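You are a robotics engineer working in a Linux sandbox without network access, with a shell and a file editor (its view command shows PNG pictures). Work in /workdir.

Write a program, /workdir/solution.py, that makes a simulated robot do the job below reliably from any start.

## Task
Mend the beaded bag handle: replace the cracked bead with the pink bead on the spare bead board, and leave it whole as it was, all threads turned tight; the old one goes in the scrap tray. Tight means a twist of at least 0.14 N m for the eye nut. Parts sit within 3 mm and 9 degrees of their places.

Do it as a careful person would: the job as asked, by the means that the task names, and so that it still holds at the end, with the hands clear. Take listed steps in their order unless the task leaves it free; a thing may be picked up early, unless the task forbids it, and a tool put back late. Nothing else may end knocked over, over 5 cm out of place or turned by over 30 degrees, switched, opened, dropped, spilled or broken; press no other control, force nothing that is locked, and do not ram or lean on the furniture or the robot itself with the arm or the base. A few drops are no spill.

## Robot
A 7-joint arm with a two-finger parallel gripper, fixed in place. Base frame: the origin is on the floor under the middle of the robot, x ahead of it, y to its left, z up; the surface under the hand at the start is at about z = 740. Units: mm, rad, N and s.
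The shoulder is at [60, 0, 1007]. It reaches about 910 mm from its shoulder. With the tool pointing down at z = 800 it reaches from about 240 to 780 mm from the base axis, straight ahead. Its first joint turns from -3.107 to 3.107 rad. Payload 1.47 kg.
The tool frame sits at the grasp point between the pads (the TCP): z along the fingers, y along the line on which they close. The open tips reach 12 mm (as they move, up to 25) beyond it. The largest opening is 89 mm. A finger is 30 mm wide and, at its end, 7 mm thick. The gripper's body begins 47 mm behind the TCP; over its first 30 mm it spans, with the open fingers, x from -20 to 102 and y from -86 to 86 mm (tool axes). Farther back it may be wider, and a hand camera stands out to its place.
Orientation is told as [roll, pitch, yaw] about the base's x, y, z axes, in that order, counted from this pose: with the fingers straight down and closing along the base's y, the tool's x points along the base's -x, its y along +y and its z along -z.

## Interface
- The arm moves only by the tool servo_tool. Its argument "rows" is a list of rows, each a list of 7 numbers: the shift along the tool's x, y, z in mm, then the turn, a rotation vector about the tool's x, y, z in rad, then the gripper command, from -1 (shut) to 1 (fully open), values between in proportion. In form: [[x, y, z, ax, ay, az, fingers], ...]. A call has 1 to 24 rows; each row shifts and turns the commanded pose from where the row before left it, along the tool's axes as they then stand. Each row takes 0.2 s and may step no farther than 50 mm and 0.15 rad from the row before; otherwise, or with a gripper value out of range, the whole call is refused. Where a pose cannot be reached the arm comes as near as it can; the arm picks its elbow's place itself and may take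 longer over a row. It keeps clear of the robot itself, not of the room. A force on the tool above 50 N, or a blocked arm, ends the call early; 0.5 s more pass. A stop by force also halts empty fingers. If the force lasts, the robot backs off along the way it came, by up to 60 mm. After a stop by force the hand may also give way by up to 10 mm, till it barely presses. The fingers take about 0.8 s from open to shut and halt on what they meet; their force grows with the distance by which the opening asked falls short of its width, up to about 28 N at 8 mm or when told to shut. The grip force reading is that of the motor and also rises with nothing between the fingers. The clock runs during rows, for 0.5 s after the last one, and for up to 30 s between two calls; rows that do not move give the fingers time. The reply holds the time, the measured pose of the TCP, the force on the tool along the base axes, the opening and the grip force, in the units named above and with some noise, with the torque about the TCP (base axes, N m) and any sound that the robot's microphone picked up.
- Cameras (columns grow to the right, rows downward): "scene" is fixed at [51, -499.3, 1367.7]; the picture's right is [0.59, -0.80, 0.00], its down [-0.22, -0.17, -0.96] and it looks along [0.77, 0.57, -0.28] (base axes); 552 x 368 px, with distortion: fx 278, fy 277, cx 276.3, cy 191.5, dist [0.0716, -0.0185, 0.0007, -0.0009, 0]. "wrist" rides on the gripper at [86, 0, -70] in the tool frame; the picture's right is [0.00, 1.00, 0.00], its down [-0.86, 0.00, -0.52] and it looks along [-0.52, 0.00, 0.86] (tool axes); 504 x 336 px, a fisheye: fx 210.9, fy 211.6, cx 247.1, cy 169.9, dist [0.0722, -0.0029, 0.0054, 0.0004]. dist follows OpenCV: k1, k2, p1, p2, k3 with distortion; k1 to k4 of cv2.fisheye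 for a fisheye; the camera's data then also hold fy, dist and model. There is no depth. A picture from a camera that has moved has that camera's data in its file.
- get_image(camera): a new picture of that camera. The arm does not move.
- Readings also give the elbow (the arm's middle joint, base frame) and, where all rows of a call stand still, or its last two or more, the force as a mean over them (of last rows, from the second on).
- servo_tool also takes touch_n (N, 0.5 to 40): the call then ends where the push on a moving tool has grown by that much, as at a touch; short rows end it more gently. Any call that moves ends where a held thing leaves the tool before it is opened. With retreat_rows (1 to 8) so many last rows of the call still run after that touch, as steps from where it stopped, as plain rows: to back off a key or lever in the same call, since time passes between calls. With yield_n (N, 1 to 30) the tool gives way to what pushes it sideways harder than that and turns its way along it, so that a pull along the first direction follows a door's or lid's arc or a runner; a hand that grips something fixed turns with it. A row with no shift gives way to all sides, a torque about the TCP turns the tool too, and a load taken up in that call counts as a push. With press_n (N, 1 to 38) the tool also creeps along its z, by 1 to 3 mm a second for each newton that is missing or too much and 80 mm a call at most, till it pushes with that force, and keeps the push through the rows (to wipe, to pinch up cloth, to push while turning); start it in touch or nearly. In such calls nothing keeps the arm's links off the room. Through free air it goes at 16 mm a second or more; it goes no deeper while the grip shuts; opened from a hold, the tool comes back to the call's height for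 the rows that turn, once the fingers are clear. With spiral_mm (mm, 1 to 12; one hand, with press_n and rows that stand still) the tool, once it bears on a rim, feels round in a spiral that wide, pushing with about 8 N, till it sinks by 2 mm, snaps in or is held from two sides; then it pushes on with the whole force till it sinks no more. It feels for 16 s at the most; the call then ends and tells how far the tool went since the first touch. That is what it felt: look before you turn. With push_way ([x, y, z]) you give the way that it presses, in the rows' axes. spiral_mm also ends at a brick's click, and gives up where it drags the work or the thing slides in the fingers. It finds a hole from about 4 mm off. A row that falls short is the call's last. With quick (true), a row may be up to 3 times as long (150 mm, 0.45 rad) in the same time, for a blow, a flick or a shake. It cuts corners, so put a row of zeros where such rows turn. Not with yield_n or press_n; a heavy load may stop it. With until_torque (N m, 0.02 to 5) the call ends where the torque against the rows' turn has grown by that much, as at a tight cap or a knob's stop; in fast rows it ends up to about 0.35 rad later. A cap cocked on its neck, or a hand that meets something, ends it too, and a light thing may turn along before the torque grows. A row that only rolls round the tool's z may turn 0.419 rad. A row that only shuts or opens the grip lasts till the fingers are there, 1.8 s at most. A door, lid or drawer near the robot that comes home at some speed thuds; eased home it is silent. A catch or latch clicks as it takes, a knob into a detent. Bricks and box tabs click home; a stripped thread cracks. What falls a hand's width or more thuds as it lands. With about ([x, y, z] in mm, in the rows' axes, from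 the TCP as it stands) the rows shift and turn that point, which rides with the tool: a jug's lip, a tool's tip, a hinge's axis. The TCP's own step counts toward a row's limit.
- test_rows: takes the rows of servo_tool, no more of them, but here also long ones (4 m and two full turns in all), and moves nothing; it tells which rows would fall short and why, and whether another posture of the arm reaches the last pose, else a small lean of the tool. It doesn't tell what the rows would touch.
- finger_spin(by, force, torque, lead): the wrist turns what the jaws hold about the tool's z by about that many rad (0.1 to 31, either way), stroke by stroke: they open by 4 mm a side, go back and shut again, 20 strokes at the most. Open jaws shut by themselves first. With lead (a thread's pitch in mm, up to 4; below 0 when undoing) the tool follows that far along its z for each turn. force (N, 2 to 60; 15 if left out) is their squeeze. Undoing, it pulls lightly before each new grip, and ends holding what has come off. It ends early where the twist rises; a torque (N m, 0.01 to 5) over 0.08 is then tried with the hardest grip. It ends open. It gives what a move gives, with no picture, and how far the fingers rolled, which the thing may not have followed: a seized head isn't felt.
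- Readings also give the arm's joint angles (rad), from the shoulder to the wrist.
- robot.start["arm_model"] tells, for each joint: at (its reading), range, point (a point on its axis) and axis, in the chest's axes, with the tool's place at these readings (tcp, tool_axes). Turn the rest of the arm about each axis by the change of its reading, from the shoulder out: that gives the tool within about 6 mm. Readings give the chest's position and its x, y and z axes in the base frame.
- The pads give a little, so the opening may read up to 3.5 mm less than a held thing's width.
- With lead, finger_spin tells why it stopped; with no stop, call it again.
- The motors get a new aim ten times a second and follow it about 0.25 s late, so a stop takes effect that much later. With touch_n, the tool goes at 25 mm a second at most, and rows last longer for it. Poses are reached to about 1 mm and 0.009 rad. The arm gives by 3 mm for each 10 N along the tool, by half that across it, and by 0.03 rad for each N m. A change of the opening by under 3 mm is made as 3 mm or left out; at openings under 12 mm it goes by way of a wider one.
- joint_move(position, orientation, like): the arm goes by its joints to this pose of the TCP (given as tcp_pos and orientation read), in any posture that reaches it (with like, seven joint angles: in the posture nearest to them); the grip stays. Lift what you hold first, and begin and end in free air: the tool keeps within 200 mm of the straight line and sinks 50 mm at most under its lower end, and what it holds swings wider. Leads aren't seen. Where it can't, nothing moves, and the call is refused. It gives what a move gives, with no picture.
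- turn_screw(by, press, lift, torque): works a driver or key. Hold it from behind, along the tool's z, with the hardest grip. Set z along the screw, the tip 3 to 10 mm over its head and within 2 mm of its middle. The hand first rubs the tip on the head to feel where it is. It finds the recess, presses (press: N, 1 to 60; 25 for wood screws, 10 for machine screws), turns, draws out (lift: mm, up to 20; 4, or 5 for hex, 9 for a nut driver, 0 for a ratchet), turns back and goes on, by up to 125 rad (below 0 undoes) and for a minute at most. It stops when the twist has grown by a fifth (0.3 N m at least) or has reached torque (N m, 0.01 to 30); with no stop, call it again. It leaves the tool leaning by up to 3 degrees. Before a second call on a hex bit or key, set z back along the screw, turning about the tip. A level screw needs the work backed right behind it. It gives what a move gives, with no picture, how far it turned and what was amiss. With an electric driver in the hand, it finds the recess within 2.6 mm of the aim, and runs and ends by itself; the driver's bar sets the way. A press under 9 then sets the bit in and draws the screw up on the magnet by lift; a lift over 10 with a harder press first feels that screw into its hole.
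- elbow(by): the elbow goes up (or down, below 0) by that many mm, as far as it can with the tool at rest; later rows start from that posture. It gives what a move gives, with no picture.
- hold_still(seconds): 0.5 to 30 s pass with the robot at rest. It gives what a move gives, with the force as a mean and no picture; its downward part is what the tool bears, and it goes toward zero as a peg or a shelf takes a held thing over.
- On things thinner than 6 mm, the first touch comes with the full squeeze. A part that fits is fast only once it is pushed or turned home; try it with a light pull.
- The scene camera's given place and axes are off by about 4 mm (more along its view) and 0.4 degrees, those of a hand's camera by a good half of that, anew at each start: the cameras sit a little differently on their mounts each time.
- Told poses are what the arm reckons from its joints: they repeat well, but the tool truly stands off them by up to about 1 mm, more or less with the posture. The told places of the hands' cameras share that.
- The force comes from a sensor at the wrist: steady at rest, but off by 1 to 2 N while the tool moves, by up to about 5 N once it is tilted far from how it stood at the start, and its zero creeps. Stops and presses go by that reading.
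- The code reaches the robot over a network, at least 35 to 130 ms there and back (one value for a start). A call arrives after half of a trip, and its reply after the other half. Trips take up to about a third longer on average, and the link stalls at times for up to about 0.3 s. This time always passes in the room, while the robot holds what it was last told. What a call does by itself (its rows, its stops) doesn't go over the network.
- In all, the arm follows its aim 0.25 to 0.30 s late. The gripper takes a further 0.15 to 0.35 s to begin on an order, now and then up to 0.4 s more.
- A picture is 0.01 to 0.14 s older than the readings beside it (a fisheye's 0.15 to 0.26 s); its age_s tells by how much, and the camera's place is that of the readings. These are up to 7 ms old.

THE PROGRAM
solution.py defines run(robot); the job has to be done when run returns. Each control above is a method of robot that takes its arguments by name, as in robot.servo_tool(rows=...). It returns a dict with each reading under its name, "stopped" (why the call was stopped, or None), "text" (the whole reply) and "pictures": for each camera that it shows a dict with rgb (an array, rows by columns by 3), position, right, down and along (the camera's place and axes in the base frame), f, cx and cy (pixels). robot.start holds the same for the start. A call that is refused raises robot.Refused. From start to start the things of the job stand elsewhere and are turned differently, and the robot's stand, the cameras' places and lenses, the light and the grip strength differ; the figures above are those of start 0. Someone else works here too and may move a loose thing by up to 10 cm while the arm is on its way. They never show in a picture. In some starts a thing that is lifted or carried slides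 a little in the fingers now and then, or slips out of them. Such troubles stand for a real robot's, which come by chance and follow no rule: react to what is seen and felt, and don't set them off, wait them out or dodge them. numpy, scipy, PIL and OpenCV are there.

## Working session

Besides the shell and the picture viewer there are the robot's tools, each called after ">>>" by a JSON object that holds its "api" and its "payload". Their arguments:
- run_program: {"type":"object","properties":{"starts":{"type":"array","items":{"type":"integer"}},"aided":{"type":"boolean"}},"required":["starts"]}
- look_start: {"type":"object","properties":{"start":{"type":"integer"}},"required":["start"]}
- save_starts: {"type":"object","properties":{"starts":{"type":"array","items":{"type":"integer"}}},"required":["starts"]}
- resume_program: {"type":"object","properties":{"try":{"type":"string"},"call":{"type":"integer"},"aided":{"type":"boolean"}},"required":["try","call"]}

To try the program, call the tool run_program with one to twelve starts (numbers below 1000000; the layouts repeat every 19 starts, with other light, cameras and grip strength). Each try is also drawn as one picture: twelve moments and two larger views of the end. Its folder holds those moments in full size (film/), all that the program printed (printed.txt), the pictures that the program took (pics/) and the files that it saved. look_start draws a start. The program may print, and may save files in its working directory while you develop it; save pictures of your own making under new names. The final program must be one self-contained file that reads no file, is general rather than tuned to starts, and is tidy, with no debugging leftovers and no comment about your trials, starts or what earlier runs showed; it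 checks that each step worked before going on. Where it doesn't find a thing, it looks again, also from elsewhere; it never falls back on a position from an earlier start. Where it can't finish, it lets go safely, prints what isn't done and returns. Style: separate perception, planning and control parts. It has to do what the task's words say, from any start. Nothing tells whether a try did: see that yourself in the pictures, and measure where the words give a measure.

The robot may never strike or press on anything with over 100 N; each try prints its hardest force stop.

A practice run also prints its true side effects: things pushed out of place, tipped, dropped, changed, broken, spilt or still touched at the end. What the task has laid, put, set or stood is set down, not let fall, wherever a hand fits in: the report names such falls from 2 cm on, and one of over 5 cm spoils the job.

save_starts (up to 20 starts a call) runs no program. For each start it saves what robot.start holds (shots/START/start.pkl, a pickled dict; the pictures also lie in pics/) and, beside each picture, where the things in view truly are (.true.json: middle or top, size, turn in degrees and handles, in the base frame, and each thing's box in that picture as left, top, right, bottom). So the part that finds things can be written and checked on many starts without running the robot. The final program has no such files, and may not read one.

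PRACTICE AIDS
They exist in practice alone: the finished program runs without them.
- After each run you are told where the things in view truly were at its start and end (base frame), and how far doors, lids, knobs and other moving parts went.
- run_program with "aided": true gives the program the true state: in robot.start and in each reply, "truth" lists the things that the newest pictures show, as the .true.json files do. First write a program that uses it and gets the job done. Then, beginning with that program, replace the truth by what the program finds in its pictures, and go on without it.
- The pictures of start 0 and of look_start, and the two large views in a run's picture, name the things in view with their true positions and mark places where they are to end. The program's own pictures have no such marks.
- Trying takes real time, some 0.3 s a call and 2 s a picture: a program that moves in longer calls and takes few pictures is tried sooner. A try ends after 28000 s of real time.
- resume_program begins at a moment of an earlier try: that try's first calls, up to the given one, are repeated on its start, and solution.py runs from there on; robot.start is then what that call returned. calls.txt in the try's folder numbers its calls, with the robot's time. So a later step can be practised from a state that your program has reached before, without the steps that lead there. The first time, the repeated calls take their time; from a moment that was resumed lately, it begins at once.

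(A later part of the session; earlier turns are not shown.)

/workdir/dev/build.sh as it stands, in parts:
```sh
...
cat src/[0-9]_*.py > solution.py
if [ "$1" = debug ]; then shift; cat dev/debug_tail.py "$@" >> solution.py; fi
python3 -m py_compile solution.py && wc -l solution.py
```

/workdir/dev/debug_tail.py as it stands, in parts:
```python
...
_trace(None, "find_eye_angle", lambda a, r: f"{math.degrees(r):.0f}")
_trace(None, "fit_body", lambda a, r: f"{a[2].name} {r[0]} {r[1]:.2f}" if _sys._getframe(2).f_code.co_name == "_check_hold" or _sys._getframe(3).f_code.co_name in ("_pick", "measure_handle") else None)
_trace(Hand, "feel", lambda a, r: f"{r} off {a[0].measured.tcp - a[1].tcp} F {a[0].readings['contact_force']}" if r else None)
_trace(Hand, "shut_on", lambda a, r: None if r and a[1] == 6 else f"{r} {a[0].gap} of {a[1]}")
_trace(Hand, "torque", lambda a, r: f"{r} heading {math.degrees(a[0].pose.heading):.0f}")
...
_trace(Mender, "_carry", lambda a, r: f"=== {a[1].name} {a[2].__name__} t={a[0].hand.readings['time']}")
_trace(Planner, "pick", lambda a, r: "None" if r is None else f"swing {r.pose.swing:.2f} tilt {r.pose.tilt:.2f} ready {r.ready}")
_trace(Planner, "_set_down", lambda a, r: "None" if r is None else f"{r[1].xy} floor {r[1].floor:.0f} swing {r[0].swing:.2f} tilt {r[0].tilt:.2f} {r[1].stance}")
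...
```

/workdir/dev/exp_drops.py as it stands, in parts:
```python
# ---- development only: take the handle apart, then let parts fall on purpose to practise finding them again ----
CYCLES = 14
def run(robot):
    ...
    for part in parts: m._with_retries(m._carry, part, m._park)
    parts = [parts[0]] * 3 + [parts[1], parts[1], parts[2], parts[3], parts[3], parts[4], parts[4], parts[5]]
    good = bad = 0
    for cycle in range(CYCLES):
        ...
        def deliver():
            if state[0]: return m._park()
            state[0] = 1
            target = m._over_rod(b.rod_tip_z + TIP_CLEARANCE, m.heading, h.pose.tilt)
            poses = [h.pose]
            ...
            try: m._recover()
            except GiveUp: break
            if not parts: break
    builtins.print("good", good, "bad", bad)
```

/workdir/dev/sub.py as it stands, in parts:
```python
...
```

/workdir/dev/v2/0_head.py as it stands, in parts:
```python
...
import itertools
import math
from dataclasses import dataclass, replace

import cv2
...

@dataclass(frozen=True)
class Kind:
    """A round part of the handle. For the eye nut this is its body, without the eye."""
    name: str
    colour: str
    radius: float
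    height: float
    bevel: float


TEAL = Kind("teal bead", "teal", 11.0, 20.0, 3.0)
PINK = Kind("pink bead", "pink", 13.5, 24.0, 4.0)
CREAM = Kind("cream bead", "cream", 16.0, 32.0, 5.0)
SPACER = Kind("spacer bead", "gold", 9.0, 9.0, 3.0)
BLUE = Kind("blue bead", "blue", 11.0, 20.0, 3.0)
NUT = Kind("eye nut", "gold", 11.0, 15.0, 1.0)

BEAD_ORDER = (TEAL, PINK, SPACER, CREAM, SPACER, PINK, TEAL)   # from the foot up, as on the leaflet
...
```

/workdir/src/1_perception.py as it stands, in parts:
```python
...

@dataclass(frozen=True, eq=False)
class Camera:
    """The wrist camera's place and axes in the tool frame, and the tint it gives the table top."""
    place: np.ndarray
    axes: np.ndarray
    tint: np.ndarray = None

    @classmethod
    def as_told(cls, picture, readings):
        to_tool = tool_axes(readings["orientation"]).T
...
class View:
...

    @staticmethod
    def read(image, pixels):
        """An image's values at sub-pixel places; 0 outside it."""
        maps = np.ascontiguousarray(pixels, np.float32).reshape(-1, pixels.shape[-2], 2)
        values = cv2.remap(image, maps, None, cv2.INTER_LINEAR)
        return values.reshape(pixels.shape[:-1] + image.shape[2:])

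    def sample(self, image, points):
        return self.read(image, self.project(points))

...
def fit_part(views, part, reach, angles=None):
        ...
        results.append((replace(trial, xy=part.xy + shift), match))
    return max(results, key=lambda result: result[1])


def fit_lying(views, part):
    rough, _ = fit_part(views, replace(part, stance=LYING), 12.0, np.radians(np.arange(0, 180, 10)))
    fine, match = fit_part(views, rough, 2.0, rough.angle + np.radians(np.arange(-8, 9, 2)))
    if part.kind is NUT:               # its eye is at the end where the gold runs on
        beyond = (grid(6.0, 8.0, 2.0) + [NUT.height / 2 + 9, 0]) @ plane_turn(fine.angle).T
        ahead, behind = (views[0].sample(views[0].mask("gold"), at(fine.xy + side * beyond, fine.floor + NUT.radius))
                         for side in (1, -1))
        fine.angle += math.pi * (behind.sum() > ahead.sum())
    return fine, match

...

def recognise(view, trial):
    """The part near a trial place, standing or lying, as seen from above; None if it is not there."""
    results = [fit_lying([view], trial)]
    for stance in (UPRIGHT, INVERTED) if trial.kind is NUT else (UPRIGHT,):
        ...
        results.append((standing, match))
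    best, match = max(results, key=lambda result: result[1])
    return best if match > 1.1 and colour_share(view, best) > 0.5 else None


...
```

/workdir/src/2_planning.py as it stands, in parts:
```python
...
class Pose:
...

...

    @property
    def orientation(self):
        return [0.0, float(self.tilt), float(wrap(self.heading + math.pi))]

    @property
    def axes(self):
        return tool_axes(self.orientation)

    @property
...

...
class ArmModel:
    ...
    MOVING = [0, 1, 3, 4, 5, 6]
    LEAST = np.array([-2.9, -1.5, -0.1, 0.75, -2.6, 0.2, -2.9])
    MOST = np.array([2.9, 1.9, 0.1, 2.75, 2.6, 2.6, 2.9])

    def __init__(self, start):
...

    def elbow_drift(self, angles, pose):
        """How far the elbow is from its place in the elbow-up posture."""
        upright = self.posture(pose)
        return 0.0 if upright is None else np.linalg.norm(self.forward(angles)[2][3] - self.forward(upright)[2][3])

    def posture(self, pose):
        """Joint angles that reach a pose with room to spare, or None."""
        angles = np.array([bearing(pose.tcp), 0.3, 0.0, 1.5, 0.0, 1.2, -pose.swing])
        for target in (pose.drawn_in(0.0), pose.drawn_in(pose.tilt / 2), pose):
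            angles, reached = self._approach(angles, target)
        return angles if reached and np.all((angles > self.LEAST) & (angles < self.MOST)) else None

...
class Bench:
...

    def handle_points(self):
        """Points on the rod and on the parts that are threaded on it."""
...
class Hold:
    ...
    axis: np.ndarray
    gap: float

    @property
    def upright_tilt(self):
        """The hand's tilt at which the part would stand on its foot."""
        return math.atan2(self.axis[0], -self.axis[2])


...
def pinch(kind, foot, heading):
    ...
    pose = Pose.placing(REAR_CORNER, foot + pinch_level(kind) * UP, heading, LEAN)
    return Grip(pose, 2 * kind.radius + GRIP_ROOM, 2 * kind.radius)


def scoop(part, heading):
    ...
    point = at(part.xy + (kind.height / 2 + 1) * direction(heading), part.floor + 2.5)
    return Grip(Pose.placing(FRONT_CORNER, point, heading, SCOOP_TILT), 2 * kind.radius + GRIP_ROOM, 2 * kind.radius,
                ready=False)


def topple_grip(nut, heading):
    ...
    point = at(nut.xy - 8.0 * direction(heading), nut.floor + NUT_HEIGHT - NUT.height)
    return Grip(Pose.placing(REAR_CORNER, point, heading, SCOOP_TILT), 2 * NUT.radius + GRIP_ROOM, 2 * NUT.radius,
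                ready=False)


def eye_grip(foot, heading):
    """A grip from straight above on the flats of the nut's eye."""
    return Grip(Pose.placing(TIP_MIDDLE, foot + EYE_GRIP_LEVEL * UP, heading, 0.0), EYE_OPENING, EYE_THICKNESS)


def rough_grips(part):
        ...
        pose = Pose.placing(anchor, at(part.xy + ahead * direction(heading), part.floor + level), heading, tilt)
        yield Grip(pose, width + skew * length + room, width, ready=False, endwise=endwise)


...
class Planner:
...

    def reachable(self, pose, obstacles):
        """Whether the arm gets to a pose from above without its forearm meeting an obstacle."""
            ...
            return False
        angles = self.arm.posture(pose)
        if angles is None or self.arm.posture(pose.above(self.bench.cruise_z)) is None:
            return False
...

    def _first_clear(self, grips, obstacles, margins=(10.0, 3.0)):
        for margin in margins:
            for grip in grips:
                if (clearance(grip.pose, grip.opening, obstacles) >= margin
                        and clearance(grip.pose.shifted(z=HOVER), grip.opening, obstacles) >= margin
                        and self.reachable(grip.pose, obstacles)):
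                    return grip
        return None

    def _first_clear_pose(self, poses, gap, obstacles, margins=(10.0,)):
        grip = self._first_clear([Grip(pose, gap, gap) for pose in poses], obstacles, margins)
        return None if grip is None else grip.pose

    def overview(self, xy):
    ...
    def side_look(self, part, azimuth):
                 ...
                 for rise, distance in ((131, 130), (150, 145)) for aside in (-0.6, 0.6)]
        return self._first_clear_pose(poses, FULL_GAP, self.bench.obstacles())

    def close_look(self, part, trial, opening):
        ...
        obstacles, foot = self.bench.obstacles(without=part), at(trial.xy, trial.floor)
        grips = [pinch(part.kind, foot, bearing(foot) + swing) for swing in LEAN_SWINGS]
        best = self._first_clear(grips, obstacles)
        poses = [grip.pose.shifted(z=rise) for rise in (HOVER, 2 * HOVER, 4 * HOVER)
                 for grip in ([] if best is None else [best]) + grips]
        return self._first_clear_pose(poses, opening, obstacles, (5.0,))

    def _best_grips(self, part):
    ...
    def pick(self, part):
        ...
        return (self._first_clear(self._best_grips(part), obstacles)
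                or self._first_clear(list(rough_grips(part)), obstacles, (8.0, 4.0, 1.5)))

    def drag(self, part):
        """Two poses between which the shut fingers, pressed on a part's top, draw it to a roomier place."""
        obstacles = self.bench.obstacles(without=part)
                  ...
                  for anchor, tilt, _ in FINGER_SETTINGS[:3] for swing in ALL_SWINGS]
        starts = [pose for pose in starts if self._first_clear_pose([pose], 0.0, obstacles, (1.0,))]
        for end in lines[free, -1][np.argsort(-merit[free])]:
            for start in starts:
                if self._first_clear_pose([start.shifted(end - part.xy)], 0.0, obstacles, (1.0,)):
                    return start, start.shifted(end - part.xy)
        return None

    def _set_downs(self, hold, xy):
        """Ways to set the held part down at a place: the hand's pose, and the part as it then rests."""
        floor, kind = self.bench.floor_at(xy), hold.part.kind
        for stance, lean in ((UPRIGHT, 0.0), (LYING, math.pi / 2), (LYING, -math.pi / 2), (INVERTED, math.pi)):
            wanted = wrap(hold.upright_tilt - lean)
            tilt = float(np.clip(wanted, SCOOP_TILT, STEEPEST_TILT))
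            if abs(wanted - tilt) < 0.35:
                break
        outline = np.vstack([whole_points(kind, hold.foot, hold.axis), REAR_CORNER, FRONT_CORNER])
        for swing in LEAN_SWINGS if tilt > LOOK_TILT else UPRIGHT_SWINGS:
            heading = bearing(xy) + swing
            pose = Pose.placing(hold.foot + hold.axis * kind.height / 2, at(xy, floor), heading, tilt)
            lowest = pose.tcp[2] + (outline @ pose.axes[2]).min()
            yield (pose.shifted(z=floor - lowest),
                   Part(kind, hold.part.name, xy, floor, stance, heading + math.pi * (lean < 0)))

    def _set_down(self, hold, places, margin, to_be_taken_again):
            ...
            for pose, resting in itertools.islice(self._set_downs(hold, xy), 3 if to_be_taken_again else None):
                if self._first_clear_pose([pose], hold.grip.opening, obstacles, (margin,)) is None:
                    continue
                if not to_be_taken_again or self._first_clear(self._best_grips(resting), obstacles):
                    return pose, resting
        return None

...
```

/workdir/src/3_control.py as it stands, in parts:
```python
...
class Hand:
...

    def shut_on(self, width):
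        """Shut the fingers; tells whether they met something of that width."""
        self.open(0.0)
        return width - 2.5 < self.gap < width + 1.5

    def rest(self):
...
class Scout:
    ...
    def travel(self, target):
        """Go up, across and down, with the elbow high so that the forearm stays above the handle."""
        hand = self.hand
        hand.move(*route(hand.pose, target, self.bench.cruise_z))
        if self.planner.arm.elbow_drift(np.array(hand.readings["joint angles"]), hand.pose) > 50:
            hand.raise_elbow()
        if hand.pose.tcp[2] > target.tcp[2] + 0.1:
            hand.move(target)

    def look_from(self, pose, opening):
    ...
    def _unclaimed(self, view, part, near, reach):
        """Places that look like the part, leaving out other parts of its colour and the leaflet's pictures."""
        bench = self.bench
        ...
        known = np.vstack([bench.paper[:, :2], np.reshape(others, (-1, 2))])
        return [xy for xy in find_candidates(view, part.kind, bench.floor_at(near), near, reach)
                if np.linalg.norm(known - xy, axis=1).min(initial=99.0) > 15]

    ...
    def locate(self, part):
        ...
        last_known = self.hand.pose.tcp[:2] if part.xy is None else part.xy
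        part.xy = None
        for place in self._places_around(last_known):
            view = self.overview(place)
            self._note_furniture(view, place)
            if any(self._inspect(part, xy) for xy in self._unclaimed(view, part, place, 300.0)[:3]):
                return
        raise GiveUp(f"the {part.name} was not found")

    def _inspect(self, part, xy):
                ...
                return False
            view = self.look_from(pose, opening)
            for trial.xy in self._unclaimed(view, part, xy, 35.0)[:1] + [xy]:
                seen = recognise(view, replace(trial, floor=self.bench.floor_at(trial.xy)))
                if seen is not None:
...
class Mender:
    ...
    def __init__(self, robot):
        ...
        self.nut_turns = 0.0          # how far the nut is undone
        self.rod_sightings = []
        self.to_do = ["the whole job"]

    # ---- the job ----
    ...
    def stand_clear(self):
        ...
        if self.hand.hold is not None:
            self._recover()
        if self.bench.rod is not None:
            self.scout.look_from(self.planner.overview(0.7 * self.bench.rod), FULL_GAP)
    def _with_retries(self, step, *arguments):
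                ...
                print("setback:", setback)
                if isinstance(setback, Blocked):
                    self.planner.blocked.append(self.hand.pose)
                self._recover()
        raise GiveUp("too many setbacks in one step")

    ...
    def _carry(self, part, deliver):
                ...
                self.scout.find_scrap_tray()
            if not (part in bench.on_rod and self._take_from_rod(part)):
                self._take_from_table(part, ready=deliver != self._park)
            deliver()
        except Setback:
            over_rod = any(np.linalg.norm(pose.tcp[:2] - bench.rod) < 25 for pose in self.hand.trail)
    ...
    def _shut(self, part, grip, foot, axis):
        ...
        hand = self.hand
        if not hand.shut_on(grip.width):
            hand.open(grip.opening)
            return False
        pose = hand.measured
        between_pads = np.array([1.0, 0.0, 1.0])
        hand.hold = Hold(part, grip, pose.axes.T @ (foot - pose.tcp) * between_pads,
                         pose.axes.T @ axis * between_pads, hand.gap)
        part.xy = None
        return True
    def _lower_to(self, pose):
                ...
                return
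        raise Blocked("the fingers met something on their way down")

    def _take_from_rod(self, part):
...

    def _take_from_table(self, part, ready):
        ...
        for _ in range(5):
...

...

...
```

```bash
cd /workdir; cat > /tmp/ed5.py <<'E'
exec(open('/workdir/dev/sub.py').read())
sub('src/0_head.py',[
('''import math
from dataclasses''','''import math
from contextlib import suppress
from dataclasses'''),
])
sub('src/1_perception.py',[
('''def recognise(view, trial):
    """The part near a trial place, standing or lying, as seen from above; None if it is not there."""
    results''','''def fit_any_stance(view, trial):
    results'''),
('''    best, match = max(results, key=lambda result: result[1])
    return best if match > 1.1 and colour_share(view, best) > 0.5 else None
''','''    return max(results, key=lambda result: result[1])


def recognise(view, trial):
    """The part near a trial place, standing or lying, as seen from above; None if it is not there."""
    best, match = fit_any_stance(view, trial)
    if trial.kind in (NUT, SPACER):    # both are brass, and the spacer's small outline fits either quite well
        _, rival = fit_any_stance(view, replace(best, kind=SPACER if trial.kind is NUT else NUT))
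        if match - rival < (-0.6 if trial.kind is NUT else 0.6):
            return None
    return best if match > 1.1 and colour_share(view, best) > 0.5 else None
'''),
])
sub('src/2_planning.py',[
('''    LEAST = np.array([-2.9, -1.5, -0.1, 0.75, -2.6, 0.2, -2.9])
''','''    LEAST = np.array([-2.9, -1.5, -0.1, 0.75, -2.6, 0.2, -2.9])
    LEAST_AT_A_STRETCH = np.array([-2.9, -1.5, -0.1, 0.45, -2.6, 0.2, -2.9])
'''),
('''    def elbow_drift(self, angles, pose):
        """How far the elbow is from its place in the elbow-up posture."""
        upright = self.posture(pose)
''','''    @staticmethod
    def twisted(angles):
        """Whether the upper arm has rolled so far round that its joints are near their ends."""
        return abs(angles[2]) > 2.0

    def elbow_drift(self, angles, pose):
        """How far the elbow is from its place in the elbow-up posture."""
        upright = self.posture(pose, stretch=True)
'''),
('''    def posture(self, pose):
        """Joint angles that reach a pose with room to spare, or None."""
''','''    def posture(self, pose, stretch=False):
        """Joint angles that reach a pose with room to spare, or None."""
        least = self.LEAST_AT_A_STRETCH if stretch else self.LEAST
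'''),
('''(angles > self.LEAST)''','''(angles > least)'''),
('''    def handle_points(self):''','''    def parts_around(self, part, reach):
        """The other loose parts within reach of a loose part, the nearest first."""
        distances = {other: np.linalg.norm(other.xy - part.xy) for other in self.loose_parts(without=part)}
        return sorted((other for other in distances if distances[other] < reach), key=distances.get)

    def jig_blocks(self):
        """The corners of each of the jig's blocks, grown a little."""
        corners = np.array([[-1, -1], [-1, 1], [1, -1], [1, 1]])
        return [np.vstack([at(self.jig.to_base(corners * [length / 2 + 2, width / 2 + 2]), self.table_z + rise)
                           for rise in (0, height)]) for length, width, height in JIG.blocks]

    def handle_points(self):'''),
('''@dataclass(frozen=True, eq=False)
class Grip:
    """How to close the fingers on a part."""
    pose: Pose
    opening: float
    width: float              # the gap to expect
    ready: bool = True        # False: the part has to be set down and taken anew before it is fitted
    endwise: bool = False     # the pads lie on the end faces of a lying bead
''','''@dataclass(frozen=True)
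class Release:
    """How a held part is set down: the hand's tilt, the part's stance, and its angle from the hand's heading."""
    tilt: float
    stance: str = UPRIGHT
    angle: float = 0.0


@dataclass(frozen=True, eq=False)
class Grip:
    """How to close the fingers on a part."""
    pose: Pose
    opening: float
    width: float              # the gap to expect
    release: Release
    ready: bool = False       # whether the part can go on the rod as it is held
'''),
('''    gap: float

    @property
    def upright_tilt(self):
        """The hand's tilt at which the part would stand on its foot."""
        return math.atan2(self.axis[0], -self.axis[2])
''','''    gap: float
'''),
('''    return Grip(pose, 2 * kind.radius + GRIP_ROOM, 2 * kind.radius)
''','''    return Grip(pose, 2 * kind.radius + GRIP_ROOM, 2 * kind.radius, Release(LEAN), ready=True)
'''),
('''    return Grip(Pose.placing(FRONT_CORNER, point, heading, SCOOP_TILT), 2 * kind.radius + GRIP_ROOM, 2 * kind.radius,
                ready=False)
''','''    pose = Pose.placing(FRONT_CORNER, point, heading, SCOOP_TILT)
    return Grip(pose, 2 * kind.radius + GRIP_ROOM, 2 * kind.radius, Release(STEEPEST_TILT))
'''),
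('''    return Grip(Pose.placing(REAR_CORNER, point, heading, SCOOP_TILT), 2 * NUT.radius + GRIP_ROOM, 2 * NUT.radius,
                ready=False)
''','''    pose = Pose.placing(REAR_CORNER, point, heading, SCOOP_TILT)
    return Grip(pose, 2 * NUT.radius + GRIP_ROOM, 2 * NUT.radius, Release(STEEPEST_TILT, LYING, math.pi))
'''),
('''    return Grip(Pose.placing(TIP_MIDDLE, foot + EYE_GRIP_LEVEL * UP, heading, 0.0), EYE_OPENING, EYE_THICKNESS)
''','''    pose = Pose.placing(TIP_MIDDLE, foot + EYE_GRIP_LEVEL * UP, heading, 0.0)
    return Grip(pose, EYE_OPENING, EYE_THICKNESS, Release(0.0), ready=True)
'''),
('''        yield Grip(pose, width + skew * length + room, width, ready=False, endwise=endwise)
''','''        yield Grip(pose, width + skew * length + room, width, Release(tilt, part.stance, part.angle - heading))
'''),
('''    def reachable(self, pose, obstacles):''','''    def reachable(self, pose, obstacles, stretch):'''),
('''        angles = self.arm.posture(pose)
        if angles is None or self.arm.posture(pose.above(self.bench.cruise_z)) is None:''','''        angles = self.arm.posture(pose, stretch)
        if angles is None or self.arm.posture(pose.above(self.bench.cruise_z), stretch) is None:'''),
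('''    def _first_clear(self, grips, obstacles, margins=(10.0, 3.0)):
        for margin in margins:
            for grip in grips:
                if (clearance(grip.pose, grip.opening, obstacles) >= margin
                        and clearance(grip.pose.shifted(z=HOVER), grip.opening, obstacles) >= margin
                        and self.reachable(grip.pose, obstacles)):
                    return grip
        return None

    def _first_clear_pose(self, poses, gap, obstacles, margins=(10.0,)):
        grip = self._first_clear([Grip(pose, gap, gap) for pose in poses], obstacles, margins)
        return None if grip is None else grip.pose
''','''    def _is_clear(self, pose, gap, obstacles, margin, stretch=False):
        """Whether the hand can come straight down to a pose."""
        return (all(clearance(pose.shifted(z=rise), gap, obstacles) >= margin for rise in (0.0, HOVER))
                and self.reachable(pose, obstacles, stretch))

    def _first_clear(self, grips, obstacles, margins=(10.0, 3.0), stretch=False):
        return next((grip for margin in margins for grip in grips
                     if self._is_clear(grip.pose, grip.opening, obstacles, margin, stretch)), None)
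'''),
('''        return self._first_clear_pose(poses, FULL_GAP, self.bench.obstacles())
''','''        obstacles = self.bench.obstacles()
        return next((pose for pose in poses if self._is_clear(pose, FULL_GAP, obstacles, 10.0)), None)
'''),
('''        grips = [pinch(part.kind, foot, bearing(foot) + swing) for swing in LEAN_SWINGS]
        best = self._first_clear(grips, obstacles)
        poses = [grip.pose.shifted(z=rise) for rise in (HOVER, 2 * HOVER, 4 * HOVER)
                 for grip in ([] if best is None else [best]) + grips]
        return self._first_clear_pose(poses, opening, obstacles, (5.0,))
''','''        grips = [pinch(part.kind, foot, bearing(foot) + swing) for swing in (*LEAN_SWINGS, *ALL_SWINGS)]
        best = self._first_clear(grips[:len(LEAN_SWINGS)], obstacles)
        poses = [grip.pose.shifted(z=rise) for rise in (HOVER, 2 * HOVER, 4 * HOVER)
                 for grip in ([] if best is None else [best]) + grips]
        return next((pose for pose in poses if self._is_clear(pose, opening, obstacles, 5.0, stretch=True)), None)
'''),
('''obstacles, (8.0, 4.0, 1.5)))''','''obstacles, (8.0, 4.0, 1.5), stretch=True))'''),
('''        starts = [pose for pose in starts if self._first_clear_pose([pose], 0.0, obstacles, (1.0,))]
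''','''        starts = [pose for pose in starts if self._is_clear(pose, 0.0, obstacles, 1.0, stretch=True)]
'''),
('''                if self._first_clear_pose([start.shifted(end - part.xy)], 0.0, obstacles, (1.0,)):
                    return start, start.shifted(end - part.xy)
''','''                if self._is_clear(start.shifted(end - part.xy), 0.0, obstacles, 1.0, stretch=True):
                    return start, end - part.xy
'''),
('''        """Two poses between which the shut fingers, pressed on a part's top, draw it to a roomier place."""''',
 '''        """A pose with the shut fingers on a part's top, and a shift that draws it to a roomier place."""'''),
('''        floor, kind = self.bench.floor_at(xy), hold.part.kind
        for stance, lean in ((UPRIGHT, 0.0), (LYING, math.pi / 2), (LYING, -math.pi / 2), (INVERTED, math.pi)):
            wanted = wrap(hold.upright_tilt - lean)
            tilt = float(np.clip(wanted, SCOOP_TILT, STEEPEST_TILT))
            if abs(wanted - tilt) < 0.35:
                break
''','''        floor, kind, release = self.bench.floor_at(xy), hold.part.kind, hold.grip.release
'''),
('''        for swing in LEAN_SWINGS if tilt > LOOK_TILT else UPRIGHT_SWINGS:''','''        for swing in LEAN_SWINGS if release.tilt > LOOK_TILT else UPRIGHT_SWINGS:'''),
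('''at(xy, floor), heading, tilt)''','''at(xy, floor), heading, release.tilt)'''),
('''xy, floor, stance, heading + math.pi * (lean < 0)))''','''xy, floor, release.stance, heading + release.angle))'''),
('''                if self._first_clear_pose([pose], hold.grip.opening, obstacles, (margin,)) is None:
                    continue
                if not to_be_taken_again or self._first_clear(self._best_grips(resting), obstacles):
                    return pose, resting
''','''                if (self._is_clear(pose, hold.grip.opening, obstacles, margin)
                        and (not to_be_taken_again or self._first_clear(self._best_grips(resting), obstacles))):
                    return pose, resting
'''),
])
sub('src/3_control.py',[
('''    def shut_on(self, width):
        """Shut the fingers; tells whether they met something of that width."""
        self.open(0.0)
        return width - 2.5 < self.gap < width + 1.5
''','''    def shut_on(self, grip):
        """Shut the fingers; tells whether they met something of the grip's width."""
        self.open(0.0)
        return -2.5 < self.gap - grip.width < (1.5 if grip.ready else 6.0)
'''),
('''    @property
    def measured(self):
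        return Pose.measured(self.readings)
''','''    @property
    def measured(self):
        return Pose.measured(self.readings)

    @property
    def angles(self):
        return np.array(self.readings["joint angles"])
'''),
('''        hand = self.hand
        hand.move(*route(hand.pose, target, self.bench.cruise_z))
        if self.planner.arm.elbow_drift(np.array(hand.readings["joint angles"]), hand.pose) > 50:
            hand.raise_elbow()
        if hand.pose.tcp[2] > target.tcp[2] + 0.1:
            hand.move(target)
''','''        hand, arm = self.hand, self.planner.arm
        if arm.twisted(hand.angles) and np.linalg.norm(target.tcp[:2] - hand.pose.tcp[:2]) > 15:
            self.untwist_arm()
        try:
            hand.move(*route(hand.pose, target, self.bench.cruise_z))
            if arm.elbow_drift(hand.angles, hand.pose) > 50:
                hand.raise_elbow()
            if hand.pose.tcp[2] > target.tcp[2] + 0.1:
                hand.move(target)
        except Blocked:
            self.planner.blocked.append(target)
            raise

    def untwist_arm(self):
        """Bring the arm back into its elbow-up posture, high above the table."""
        hand = self.hand
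        pose = self.planner.overview(600.0 * direction(bearing(hand.pose.tcp)))
        hand.move(hand.pose.above(self.bench.cruise_z))
        with suppress(Blocked, hand.robot.Refused):
            hand.move(hand.pose.drawn_in(hand.pose.tilt).above(pose.tcp[2]))
            hand.jump(pose, self.planner.arm.posture(pose))
'''),
('''        return [xy for xy in find_candidates(view, part.kind, bench.floor_at(near), near, reach)
''','''        for block in bench.jig_blocks() if part.kind.colour in JIG.colours else []:
            view.hide(block)
        return [xy for xy in find_candidates(view, part.kind, bench.floor_at(near), near, reach)
'''),
('''leaving out other parts of its colour and the leaflet's pictures."""''','''leaving out other things of its colour and the leaflet's pictures."""'''),
('''            if any(self._inspect(part, xy) for xy in self._unclaimed(view, part, place, 300.0)[:3]):
                return
''','''            for xy in self._unclaimed(view, part, place, 300.0)[:4]:
                if any(np.linalg.norm(xy - other) < 15 for other in tried[:-12]):
                    continue
                tried.append(xy)
                if self._inspect(part, xy):
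                    for other in self.bench.parts_around(part, 70.0):      # they may have been knocked
                        self._inspect(other, other.xy)
                    return
'''),
('''        part.xy = None
        for place in self._places_around(last_known):''','''        part.xy, tried = None, []
        for place in self._places_around(last_known):'''),
('''for other in tried[:-12])''','''for other in tried)'''),
('''            view = self.look_from(pose, opening)
            for trial.xy''','''            view = self.look_from(pose, opening)
            view.hide(self.bench.handle_points())
            for trial.xy'''),
('''        self.rod_sightings = []
''','''        self.rod_sightings = []
        self.misses = 0               # attempts at a loose part that have failed in a row
'''),
('''                if isinstance(setback, Blocked):
                    self.planner.blocked.append(self.hand.pose)
                self._recover()
''','''                self._recover()
'''),
('''            if not (part in bench.on_rod and self._take_from_rod(part)):
                self._take_from_table(part, ready=deliver != self._park)
            deliver()
''','''            if part in bench.on_rod and self._take_from_rod(part):
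                deliver()
            elif deliver == self._park:                # it is off the rod already
                self.scout.locate(part)
            else:
                self._take_from_table(part)
                deliver()
'''),
('''        if not hand.shut_on(grip.width):''','''        if not hand.shut_on(grip):'''),
('''        pose = hand.measured
        between_pads = np.array([1.0, 0.0, 1.0])
        hand.hold = Hold(part, grip, pose.axes.T @ (foot - pose.tcp) * between_pads,
                         pose.axes.T @ axis * between_pads, hand.gap)
''','''        to_tool, to_middle = hand.measured.axes.T, axis * part.kind.height / 2
        middle = to_tool @ (foot + to_middle - hand.measured.tcp) * [1.0, 0.0, 1.0]      # the pads centre it
        hand.hold = Hold(part, grip, middle - to_tool @ to_middle, to_tool @ axis, min(hand.gap, grip.width))
'''),
('''        raise Blocked("the fingers met something on their way down")
''','''        self.planner.blocked.append(pose)
        raise Blocked("the fingers met something on their way down")
'''),
('''    def _take_from_table(self, part, ready):
        """Pick up a loose part; if it has to be ready for the rod, set it down and take it anew until it is."""
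        for _ in range(5):
            if self._pick(part).ready or not ready:
                return
            self._park()
        raise Setback(f"no good grip on the {part.name}")

    def _pick(self, part):
        hand = self.hand
        self.scout.locate(part)
        grip = self.planner.pick(part)
        if grip is None:
            raise GiveUp(f"the hand cannot get at the {part.name}")
        self.scout.travel(grip.pose.shifted(z=HOVER))
        hand.open(grip.opening)
        self._lower_to(grip.pose)
        seen, match = fit_part([hand.look()], part, 5.0)
        shift = seen.xy - part.xy
        if match < 0.8 or np.linalg.norm(shift) > 4:
            raise Setback(f"the {part.name} is not between the fingers")
        if grip.pose.tilt == LEAN:
            part.xy = seen.xy
            if np.linalg.norm(shift) > 1:
                hand.move(grip.pose.shifted(shift))
        foot, axis = part_frame(part)
        if part.stance == LYING and part.kind is not NUT and axis[:2] @ direction(grip.pose.heading) < 0:
            foot, axis = foot + part.kind.height * axis, -axis
        if not self._shut(part, grip, foot, axis):
            raise Setback(f"the fingers missed the {part.name}")
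        hand.move(hand.pose.shifted(z=HOVER), step=10.0)
        return grip
''','''    def _take_from_table(self, part):
        """Pick up a loose part; set it down and take it anew until it is held ready for the rod."""
        for _ in range(8):
            self.scout.locate(part)
            grip = self.planner.pick(part)
            if (grip is None or self.misses >= 2) and self._make_room(part):
                continue
            if grip is None:
                raise GiveUp(f"the hand cannot get at the {part.name}")
            self.misses += 1
            self._pick(part, grip)
            self.misses = 0
            if grip.ready:
                return
            self._park()
        raise Setback(f"no good grip on the {part.name}")

    def _pick(self, part, grip):
        hand = self.hand
        self.scout.travel(grip.pose.shifted(z=HOVER))
        hand.open(grip.opening)
        self._lower_to(grip.pose)
        if grip.ready:
            self._centre_on(part, grip)
        if not self._shut(part, grip, *part_frame(part)):
            raise Setback(f"the fingers missed the {part.name}")
        hand.move(hand.pose.shifted(z=HOVER), step=10.0)

    def _centre_on(self, part, grip):
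        """Look at the part between the open fingers; a bead is seen well enough there to correct the aim."""
        seen, match = fit_part([self.hand.look()], part, 5.0)
        shift = seen.xy - part.xy
        if match < 0.8 or np.linalg.norm(shift) > 4:
            raise Setback(f"the {part.name} is not between the fingers")
        if part.kind is not NUT:
            part.xy = seen.xy
            if np.linalg.norm(shift) > 1:
                self.hand.move(grip.pose.shifted(shift))

    def _make_room(self, part):
        """Draw a part, or else one that crowds it, to a roomier place; False if neither can be done."""
        hand = self.hand
        for each in [part] + self.bench.parts_around(part, 50.0):
            plan = self.planner.drag(each)
            if plan is not None:
                break
        else:
            return False
        pose, shift = plan
        self.misses = 0
        self.scout.travel(pose.shifted(z=HOVER))
        hand.open(0.0)
        hand.feel(pose.shifted(z=8.0), 5.0, step=5.0)
        hand.feel(pose.shifted(z=-4.0), 3.0)
        hand.move(hand.pose.shifted(z=-0.7), hand.pose.shifted(shift, -0.7), step=3.0)
        hand.move(hand.pose.shifted(z=HOVER), step=10.0)
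        each.xy = each.xy + shift
        self.scout.locate(each)
        return True
'''),
('''    try:
        mender.mend()
    except (GiveUp, Setback, robot.Refused) as trouble:
        print("giving up:", trouble)
    try:
        mender.stand_clear()
    except (GiveUp, Setback, robot.Refused) as trouble:
        print("could not stand clear:", trouble)
''','''    for phase, failure in ((mender.mend, "giving up:"), (mender.stand_clear, "could not stand clear:")):
        try:
            phase()
        except Exception as trouble:      # whatever it is, the hand must still let go and say what is left
            print(failure, trouble)
'''),
])
sub('dev/debug_tail.py',[
('''None if r and a[1] == 6 else f"{r} {a[0].gap} of {a[1]}")''','''None if r and a[1].width == 6 else f"{r} {a[0].gap} of {a[1].width}")'''),
('''f"swing {r.pose.swing:.2f} tilt {r.pose.tilt:.2f} ready {r.ready}")''','''f"swing {r.pose.swing:.2f} tilt {r.pose.tilt:.2f} ready {r.ready} width {r.width} open {r.opening:.0f} z {r.pose.tcp[2]:.0f} {r.release.stance}")
_trace(Planner, "drag", lambda a, r: f"{a[1].name} " + ("None" if r is None else f"swing {r[0].swing:.2f} tilt {r[0].tilt:.2f} from {a[1].xy} to {a[1].xy + r[1]}"))
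_trace(Scout, "untwist_arm", lambda a, r: f"{a[0].hand.angles}")
_trace(None, "fit_any_stance", lambda a, r: f"{r[0].kind.name} {r[0].stance} {r[0].xy} {r[1]:.2f}")'''),
('''("_pick", "measure_handle")''','''("_centre_on", "measure_handle")'''),
])
E
python3 /tmp/ed5.py && dev/build.sh && python3 -c "import ast;ast.parse(open('solution.py').read())"; cat dev/build.sh; grep -n "topple_grip" -A6 src/2_planning.py | head -12
```

```text
1834 solution.py
#!/bin/bash
# usage: build.sh [debug] [extra files]
cd /workdir
cat src/[0-9]_*.py > solution.py
if [ "$1" = debug ]; then shift; cat dev/debug_tail.py "$@" >> solution.py; fi
python3 -m py_compile solution.py && wc -l solution.py
289:def topple_grip(nut, heading):
290-    """A grip on the body of the inverted nut, from which it can be laid on its side."""
291-    point = at(nut.xy - 8.0 * direction(heading), nut.floor + NUT_HEIGHT - NUT.height)
292-    pose = Pose.placing(REAR_CORNER, point, heading, SCOOP_TILT)
293-    return Grip(pose, 2 * NUT.radius + GRIP_ROOM, 2 * NUT.radius, Release(STEEPEST_TILT, LYING, math.pi))
294-
295-
--
394:            return [topple_grip(part, bearing(foot) + swing) for swing in UPRIGHT_SWINGS]
395-        if part.stance == LYING:
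396-            ways = [part.angle] if part.kind is NUT else [along_axis(part.angle, foot, swing) for swing in (0, math.pi)]
397-            return [scoop(part, way + aside) for aside in (0.0, -0.15, 0.15) for way in ways]
```

```bash
cd /workdir; cat > /tmp/ed6.py <<'E'
exec(open('/workdir/dev/sub.py').read())
sub('src/2_planning.py',[('Release(STEEPEST_TILT, LYING, math.pi))','Release(STEEPEST_TILT, LYING))')])
sub('dev/exp_drops.py',[
('CYCLES = 14','CYCLES = 11'),
('''    parts = [parts[0]] * 3 + [parts[1], parts[1], parts[2], parts[3], parts[3], parts[4], parts[4], parts[5]]
''','''    everything = list(parts)
    parts = [parts[0]] * 3 + [parts[1], parts[2], parts[3], parts[4], parts[4], parts[4], parts[5]]
'''),
('''            state[0] = 1
''','''            state[0] = 1; m.nut_turns = m._threaded_turns()
'''),
('''            except GiveUp: break
''','''            except GiveUp: break
            m.scout.overview(0.5 * (b.rod + b.bead_tray.xy))
            T = [t for t in _look2.truth if "centre" in t and t["centre"][2] < 770 and t["name"] == part.name]
            T = [t for t in T if all(np.linalg.norm(o.xy - t["centre"][:2]) > 12 for o in b.loose_parts(without=part))]
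            part.xy = np.array(T[0]["centre"][:2]) if T else None
            _say("   true place", T[:1]); m.misses = 0
'''),
])
E
python3 /tmp/ed6.py && dev/build.sh debug dev/exp_drops.py
```

```text
1950 solution.py
```

>>> {"api": "run_program", "payload": {"starts": [266,271,278,280], "aided": true}}

```text
start 266: the program ran to its end; ended at 1933 s after 1193 calls; force stops 0; side effects: none; picture: runs/025_start266/film.png
truly, at the start (base frame, mm): teal bead middle [650.0, 250.0, 789.0], turned -90.0 degrees; pink bead middle [742.0, 227.0, 752.0], turned 34.0 degrees; cream bead middle [650.0, 250.0, 848.0], turned -90.0 degrees; pink bead middle [650.0, 250.0, 885.0], turned -90.0 degrees; teal bead middle [650.0, 250.0, 907.0], turned -90.0 degrees; eye nut middle [650.0, 250.0, 935.0], turned -90.0 degrees; cracked bead middle [650.0, 250.0, 811.0], turned -90.0 degrees; scrap tray top [758.0, 93.0, 744.0], turned -176.0 degrees
truly, at the end (base frame, mm): teal bead middle [650.0, 250.0, 789.0], turned -90.0 degrees; pink bead middle [742.0, 227.0, 752.0], turned 34.0 degrees; spacer bead middle [693.0, 490.0, 748.0], turned -152.0 degrees; cream bead middle [634.0, 645.0, 755.0], turned -175.0 degrees; pink bead middle [677.0, 422.0, 756.0], turned 137.0 degrees; teal bead middle [639.0, 452.0, 754.0], turned 8.0 degrees; eye nut middle [552.0, 212.0, 758.0], turned -25.0 degrees; cracked bead middle [650.0, 250.0, 811.0], turned -90.0 degrees; scrap tray top [758.0, 92.0, 744.0], turned -176.0 degrees; bead tray middle [690.0, 490.0, 746.0], turned -90.0 degrees; handle rod middle [650.0, 250.0, 839.0], turned -90.0 degrees; leaflet middle [967.0, 307.0, 873.0], turned -92.0 degrees; red bead middle [660.0, 80.0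, 764.0], turned -90.0 degrees; scrap tray middle [758.0, 92.0, 752.0], turned -176.0 degrees; spare bead board middle [660.0, 20.0, 751.0], turned -90.0 degrees
good 10 bad 1

start 271: the program ran to its end; ended at 1362 s after 876 calls; force stops 0; side effects: none; picture: runs/025_start271/film.png
truly, at the start (base frame, mm): teal bead middle [550.0, 150.0, 789.0], turned -90.0 degrees; pink bead middle [516.0, 204.0, 752.0], turned 27.0 degrees; cream bead middle [550.0, 150.0, 848.0], turned -90.0 degrees; pink bead middle [550.0, 150.0, 885.0], turned -90.0 degrees; eye nut middle [550.0, 150.0, 935.0], turned -90.0 degrees; cracked bead middle [550.0, 150.0, 811.0], turned -90.0 degrees; scrap tray top [659.0, 35.0, 744.0], turned -106.0 degrees; bead tray middle [590.0, 390.0, 746.0], turned -90.0 degrees
truly, at the end (base frame, mm): teal bead middle [550.0, 150.0, 789.0], turned -89.0 degrees; pink bead middle [516.0, 204.0, 752.0], turned 27.0 degrees; spacer bead middle [607.0, 418.0, 748.0], turned 174.0 degrees; cream bead middle [608.0, 214.0, 755.0], turned 17.0 degrees; spacer bead middle [606.0, 363.0, 748.0], turned -85.0 degrees; pink bead middle [637.0, 324.0, 756.0], turned -67.0 degrees; teal bead middle [555.0, 372.0, 754.0], turned -72.0 degrees; eye nut middle [549.0, 308.0, 762.0], turned -17.0 degrees; cracked bead middle [550.0, 150.0, 811.0], turned -89.0 degrees; scrap tray top [659.0, 35.0, 744.0], turned -106.0 degrees
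good 5 bad 1

start 278: the program ran to its end; ended at 2415 s after 1494 calls; force stops 0; side effects: none; picture: runs/025_start278/film.png
truly, at the start (base frame, mm): teal bead middle [550.0, 100.0, 789.0], turned -90.0 degrees; pink bead middle [491.0, -10.0, 752.0], turned -42.0 degrees; cream bead middle [550.0, 100.0, 848.0], turned -90.0 degrees; pink bead middle [550.0, 100.0, 885.0], turned -90.0 degrees; teal bead middle [550.0, 100.0, 907.0], turned -90.0 degrees; eye nut middle [550.0, 100.0, 935.0], turned -90.0 degrees; cracked bead middle [550.0, 100.0, 811.0], turned -90.0 degrees; scrap tray top [670.0, -130.0, 744.0], turned -90.0 degrees
truly, at the end (base frame, mm): teal bead middle [550.0, 100.0, 789.0], turned -90.0 degrees; pink bead middle [491.0, -10.0, 752.0], turned -42.0 degrees; cream bead middle [714.0, 335.0, 755.0], turned 3.0 degrees; spacer bead middle [593.0, 339.0, 748.0], turned -59.0 degrees; pink bead middle [607.0, 270.0, 756.0], turned -43.0 degrees; teal bead middle [547.0, 315.0, 754.0], turned -144.0 degrees; eye nut middle [550.0, 256.0, 762.0], turned -21.0 degrees; cracked bead middle [550.0, 100.0, 811.0], turned -90.0 degrees; scrap tray top [670.0, -130.0, 744.0], turned -90.0 degrees; bead tray middle [592.0, 340.0, 746.0], turned -91.0 degrees; handle rod middle [550.0, 100.0, 839.0], turned -90.0 degrees; leaflet middle [827.0, 261.0, 873.0], turned -87.0 degrees; red bead middle [560.0, -70.0, 764.0], turned -90.0 degrees; spare bead board middle [560.0, -130.0, 751.0], turned -90.0 degrees; scrap tray middle [670.0, -130.0, 752.0], turned -90.0 degrees
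good 10 bad 1

start 280: the program ran to its end; ended at 2386 s after 1401 calls; force stops 1, the hardest at 50 N; side effects: none; picture: runs/025_start280/film.png
truly, at the start (base frame, mm): teal bead middle [566.0, -424.0, 789.0], turned -135.0 degrees; pink bead middle [403.0, -504.0, 752.0], turned 151.0 degrees; cream bead middle [566.0, -424.0, 848.0], turned -135.0 degrees; pink bead middle [566.0, -424.0, 885.0], turned -135.0 degrees; teal bead middle [566.0, -424.0, 907.0], turned -135.0 degrees; eye nut middle [566.0, -424.0, 935.0], turned -135.0 degrees; cracked bead middle [566.0, -424.0, 811.0], turned -135.0 degrees; scrap tray top [508.0, -637.0, 744.0], turned 61.0 degrees
truly, at the end (base frame, mm): teal bead middle [566.0, -424.0, 789.0], turned -135.0 degrees; pink bead middle [403.0, -504.0, 752.0], turned 151.0 degrees; spacer bead middle [753.0, -316.0, 748.0], turned -168.0 degrees; cream bead middle [516.0, -145.0, 755.0], turned -180.0 degrees; spacer bead middle [723.0, -267.0, 748.0], turned -2.0 degrees; pink bead middle [744.0, -365.0, 756.0], turned -114.0 degrees; teal bead middle [685.0, -305.0, 754.0], turned 44.0 degrees; eye nut middle [486.0, -363.0, 758.0], turned 97.0 degrees; cracked bead middle [566.0, -424.0, 811.0], turned -135.0 degrees; scrap tray top [508.0, -637.0, 744.0], turned 61.0 degrees; handle rod middle [566.0, -424.0, 839.0], turned -135.0 degrees; red bead middle [452.0, -552.0, 764.0], turned -135.0 degrees; spare bead board middle [410.0, -594.0, 751.0], turned -135.0 degrees; scrap tray middle [508.0, -637.0, 752.0], turned 61.0 degrees; bead tray middle [765.0, -283.0, 746.0], turned -135.0 degrees; leaflet middle [862.0, -568.0, 873.0], turned -143.0 degrees
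good 10 bad 1
```

```bash
cd /workdir; for s in 266 271 278 280; do echo "== $s"; grep -E "^CYCLE|PRINT|drag|untwist|STOP [^N]|true place" runs/025_start$s/log.txt | grep -v "slipped out" | cut -c1-150; done
```

```text
== 266
CYCLE 0 pink bead ok 164 s
CYCLE 1 pink bead ok 141 s
CYCLE 2 pink bead ok 94 s
CYCLE 3 pink bead ok 108 s
CYCLE 4 cream bead FAILED GiveUp('the cream bead was not found') 
   true place [{'name': 'cream bead', 'centre': [634.0, 645.0, 755.0], 'size': [32.0, 30.0, 32.0], 'yaw': -175.0, 'tilt': 90, 'foot_top_z': [733.0, 77
  drag spacer bead swing -0.00 tilt 0.40 from [658.7 457.5] to [666.5 428.5]
CYCLE 5 spacer bead ok 158 s
CYCLE 6 eye nut ok 77 s
CYCLE 7 eye nut ok 74 s
  PRINT setback: the fingers met something on their way down
  PRINT setback: the fingers met something on their way down
  drag eye nut swing -0.00 tilt 0.00 from [548.6 152.7] to [578.6 152.7]
CYCLE 8 eye nut ok 213 s
CYCLE 9 eye nut ok 71 s
CYCLE 10 pink bead ok 110 s
== 271
CYCLE 0 pink bead ok 86 s
CYCLE 1 cream bead ok 85 s
  drag spacer bead swing -0.00 tilt 0.00 from [531.8 334.6] to [561.8 334.6]
CYCLE 2 spacer bead ok 162 s
CYCLE 3 cream bead ok 164 s
CYCLE 4 eye nut ok 182 s
  PRINT setback: the arm fell short of a pose
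  PRINT setback: the arm fell short of a pose
  PRINT setback: the arm fell short of a pose
  PRINT setback: the arm fell short of a pose
  untwist_arm [-0.4  0.2  2.6  2.1 -0.3  1.1  0.9]
  PRINT setback: the arm fell short of a pose
  untwist_arm [ 0.6  0.9  2.   2.  -1.2  1.7  1.7]
  untwist_arm [-0.3  0.2  2.5  2.  -0.4  1.1  0.9]
  PRINT setback: the arm fell short of a pose
  _take STOP stopped in row 1: the arm was blocked (forearm on the robot's body); the commanded pose is now the measured one 
  PRINT setback: stopped in row 1: the arm was blocked (forearm on the robot's body); the commanded pose is now the measured one
  _take STOP stopped in row 1: the arm was blocked (arm near the robot's body); the commanded pose is now the measured one 
  PRINT setback: stopped in row 1: the arm was blocked (arm near the robot's body); the commanded pose is now the measured one
  _take STOP stopped in row 1: the arm was blocked (arm near the robot's body); the commanded pose is now the measured one 
  PRINT setback: stopped in row 1: the arm was blocked (arm near the robot's body); the commanded pose is now the measured one
  _take STOP stopped in row 1: the arm was blocked (arm near the robot's body); the commanded pose is now the measured one 
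  PRINT setback: stopped in row 1: the arm was blocked (arm near the robot's body); the commanded pose is now the measured one
CYCLE 5 cream bead FAILED GiveUp('the hand could not be freed') 
  _take STOP stopped in row 1: the arm was blocked (forearm on the robot's body); the commanded pose is now the measured one 
  PRINT setback: stopped in row 1: the arm was blocked (forearm on the robot's body); the commanded pose is now the measured one
  _take STOP stopped in row 1: the arm was blocked (forearm on the robot's body); the commanded pose is now the measured one 
  PRINT setback: stopped in row 1: the arm was blocked (forearm on the robot's body); the commanded pose is now the measured one
  _take STOP stopped in row 1: the arm was blocked (forearm on the robot's body); the commanded pose is now the measured one 
  PRINT setback: stopped in row 1: the arm was blocked (forearm on the robot's body); the commanded pose is now the measured one
== 278
CYCLE 0 eye nut ok 86 s
CYCLE 1 cream bead ok 184 s
  PRINT setback: the fingers missed the teal bead
CYCLE 2 teal bead ok 209 s
  PRINT setback: the arm fell short of a pose
  PRINT setback: the arm fell short of a pose
  PRINT setback: the arm fell short of a pose
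  PRINT setback: the arm fell short of a pose
  _take STOP stopped in row 24: the arm was blocked (arm near the robot's body); the commanded pose is now the measured one 
  PRINT setback: stopped in row 24: the arm was blocked (arm near the robot's body); the commanded pose is now the measured one
  untwist_arm [ 1.1  0.7  1.9  1.9 -0.9  1.5  1.3]
  PRINT setback: the arm fell short of a pose
  untwist_arm [ 1.3  1.2  2.1  2.2 -1.8  2.1  1.9]
  untwist_arm [ 0.9  0.7  1.9  1.9 -0.9  1.4  1.2]
  PRINT setback: the arm fell short of a pose
  untwist_arm [ 1.2  0.9  1.9  1.9 -1.1  1.6  1.3]
  PRINT setback: the arm fell short of a pose
  untwist_arm [ 1.4  1.4  1.9  1.5 -0.6  1.7 -1.2]
  untwist_arm [ 1.5  1.1  2.   1.9 -1.2  1.8  1.3]
  PRINT setback: the arm fell short of a pose
CYCLE 3 cream bead FAILED GiveUp('too many setbacks in one step') 
  untwist_arm [ 1.2  1.4  2.   1.8 -0.8  1.5 -0.9]
   true place [{'name': 'cream bead', 'centre': [710.0, 329.0, 755.0], 'size': [32.0, 30.0, 32.0], 'yaw': -7.0, 'tilt': 90, 'foot_top_z': [733.0, 777.
  untwist_arm [ 0.5 -0.1  0.1  2.  -0.2  1.1  0.7]
CYCLE 4 teal bead ok 132 s
CYCLE 5 spacer bead ok 124 s
CYCLE 6 teal bead ok 172 s
CYCLE 7 eye nut ok 88 s
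  drag eye nut swing -0.90 tilt 0.40 from [686.5 313.4] to [694.2 284.4]
  drag eye nut swing -1.05 tilt 0.40 from [685.  316.7] to [692.8 287.7]
  PRINT setback: the fingers met something on their way down
  PRINT setback: the fingers met something on their way down
  drag eye nut swing 0.15 tilt 0.40 from [678.2 293.2] to [699.4 271.9]
CYCLE 8 eye nut ok 377 s
CYCLE 9 eye nut ok 114 s
CYCLE 10 pink bead ok 94 s
== 280
CYCLE 0 eye nut ok 124 s
  drag teal bead swing -0.00 tilt 0.40 from [ 772.2 -275.5] to [ 751.  -254.3]
  drag teal bead swing -0.00 tilt 0.40 from [ 772.6 -276.3] to [ 751.4 -255.1]
  drag teal bead swing -0.00 tilt 0.40 from [ 773.6 -277. ] to [ 752.3 -255.8]
  _take STOP stopped in row 8: the force on the tool passed its limit at 50 N (the readings are from after the stop); the commanded pose is now the me
  PRINT setback: stopped in row 8: the force on the tool passed its limit at 50 N (the readings are from after the stop); the commanded pose is now th
  drag teal bead swing -0.00 tilt 0.40 from [ 775.1 -278.9] to [ 753.8 -257.7]
  drag teal bead swing -0.00 tilt 0.40 from [ 776.6 -279.9] to [ 755.4 -258.6]
  drag teal bead swing -0.00 tilt 0.40 from [ 777.9 -281.5] to [ 756.7 -260.3]
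  drag teal bead swing -0.00 tilt 0.40 from [ 778.9 -282.2] to [ 757.7 -261. ]
  drag teal bead swing -0.00 tilt 0.40 from [ 780.  -282.9] to [ 758.8 -261.7]
  drag teal bead swing -0.00 tilt 0.40 from [ 783.4 -285.4] to [ 762.2 -264.2]
  drag teal bead swing -0.00 tilt 0.40 from [ 785.4 -287.3] to [ 800.4 -261.3]
  PRINT setback: no good grip on the teal bead
CYCLE 1 teal bead ok 608 s
CYCLE 2 cream bead FAILED GiveUp('the cream bead was not found') 
   true place [{'name': 'cream bead', 'centre': [516.0, -145.0, 755.0], 'size': [32.0, 30.0, 32.0], 'yaw': -180.0, 'tilt': 90, 'foot_top_z': [733.0, 7
CYCLE 3 eye nut ok 77 s
CYCLE 4 spacer bead ok 156 s
CYCLE 5 spacer bead ok 120 s
CYCLE 6 pink bead ok 99 s
CYCLE 7 eye nut ok 160 s
CYCLE 8 spacer bead ok 105 s
  PRINT setback: the arm fell short of a pose
CYCLE 9 teal bead ok 184 s
CYCLE 10 eye nut ok 78 s
```

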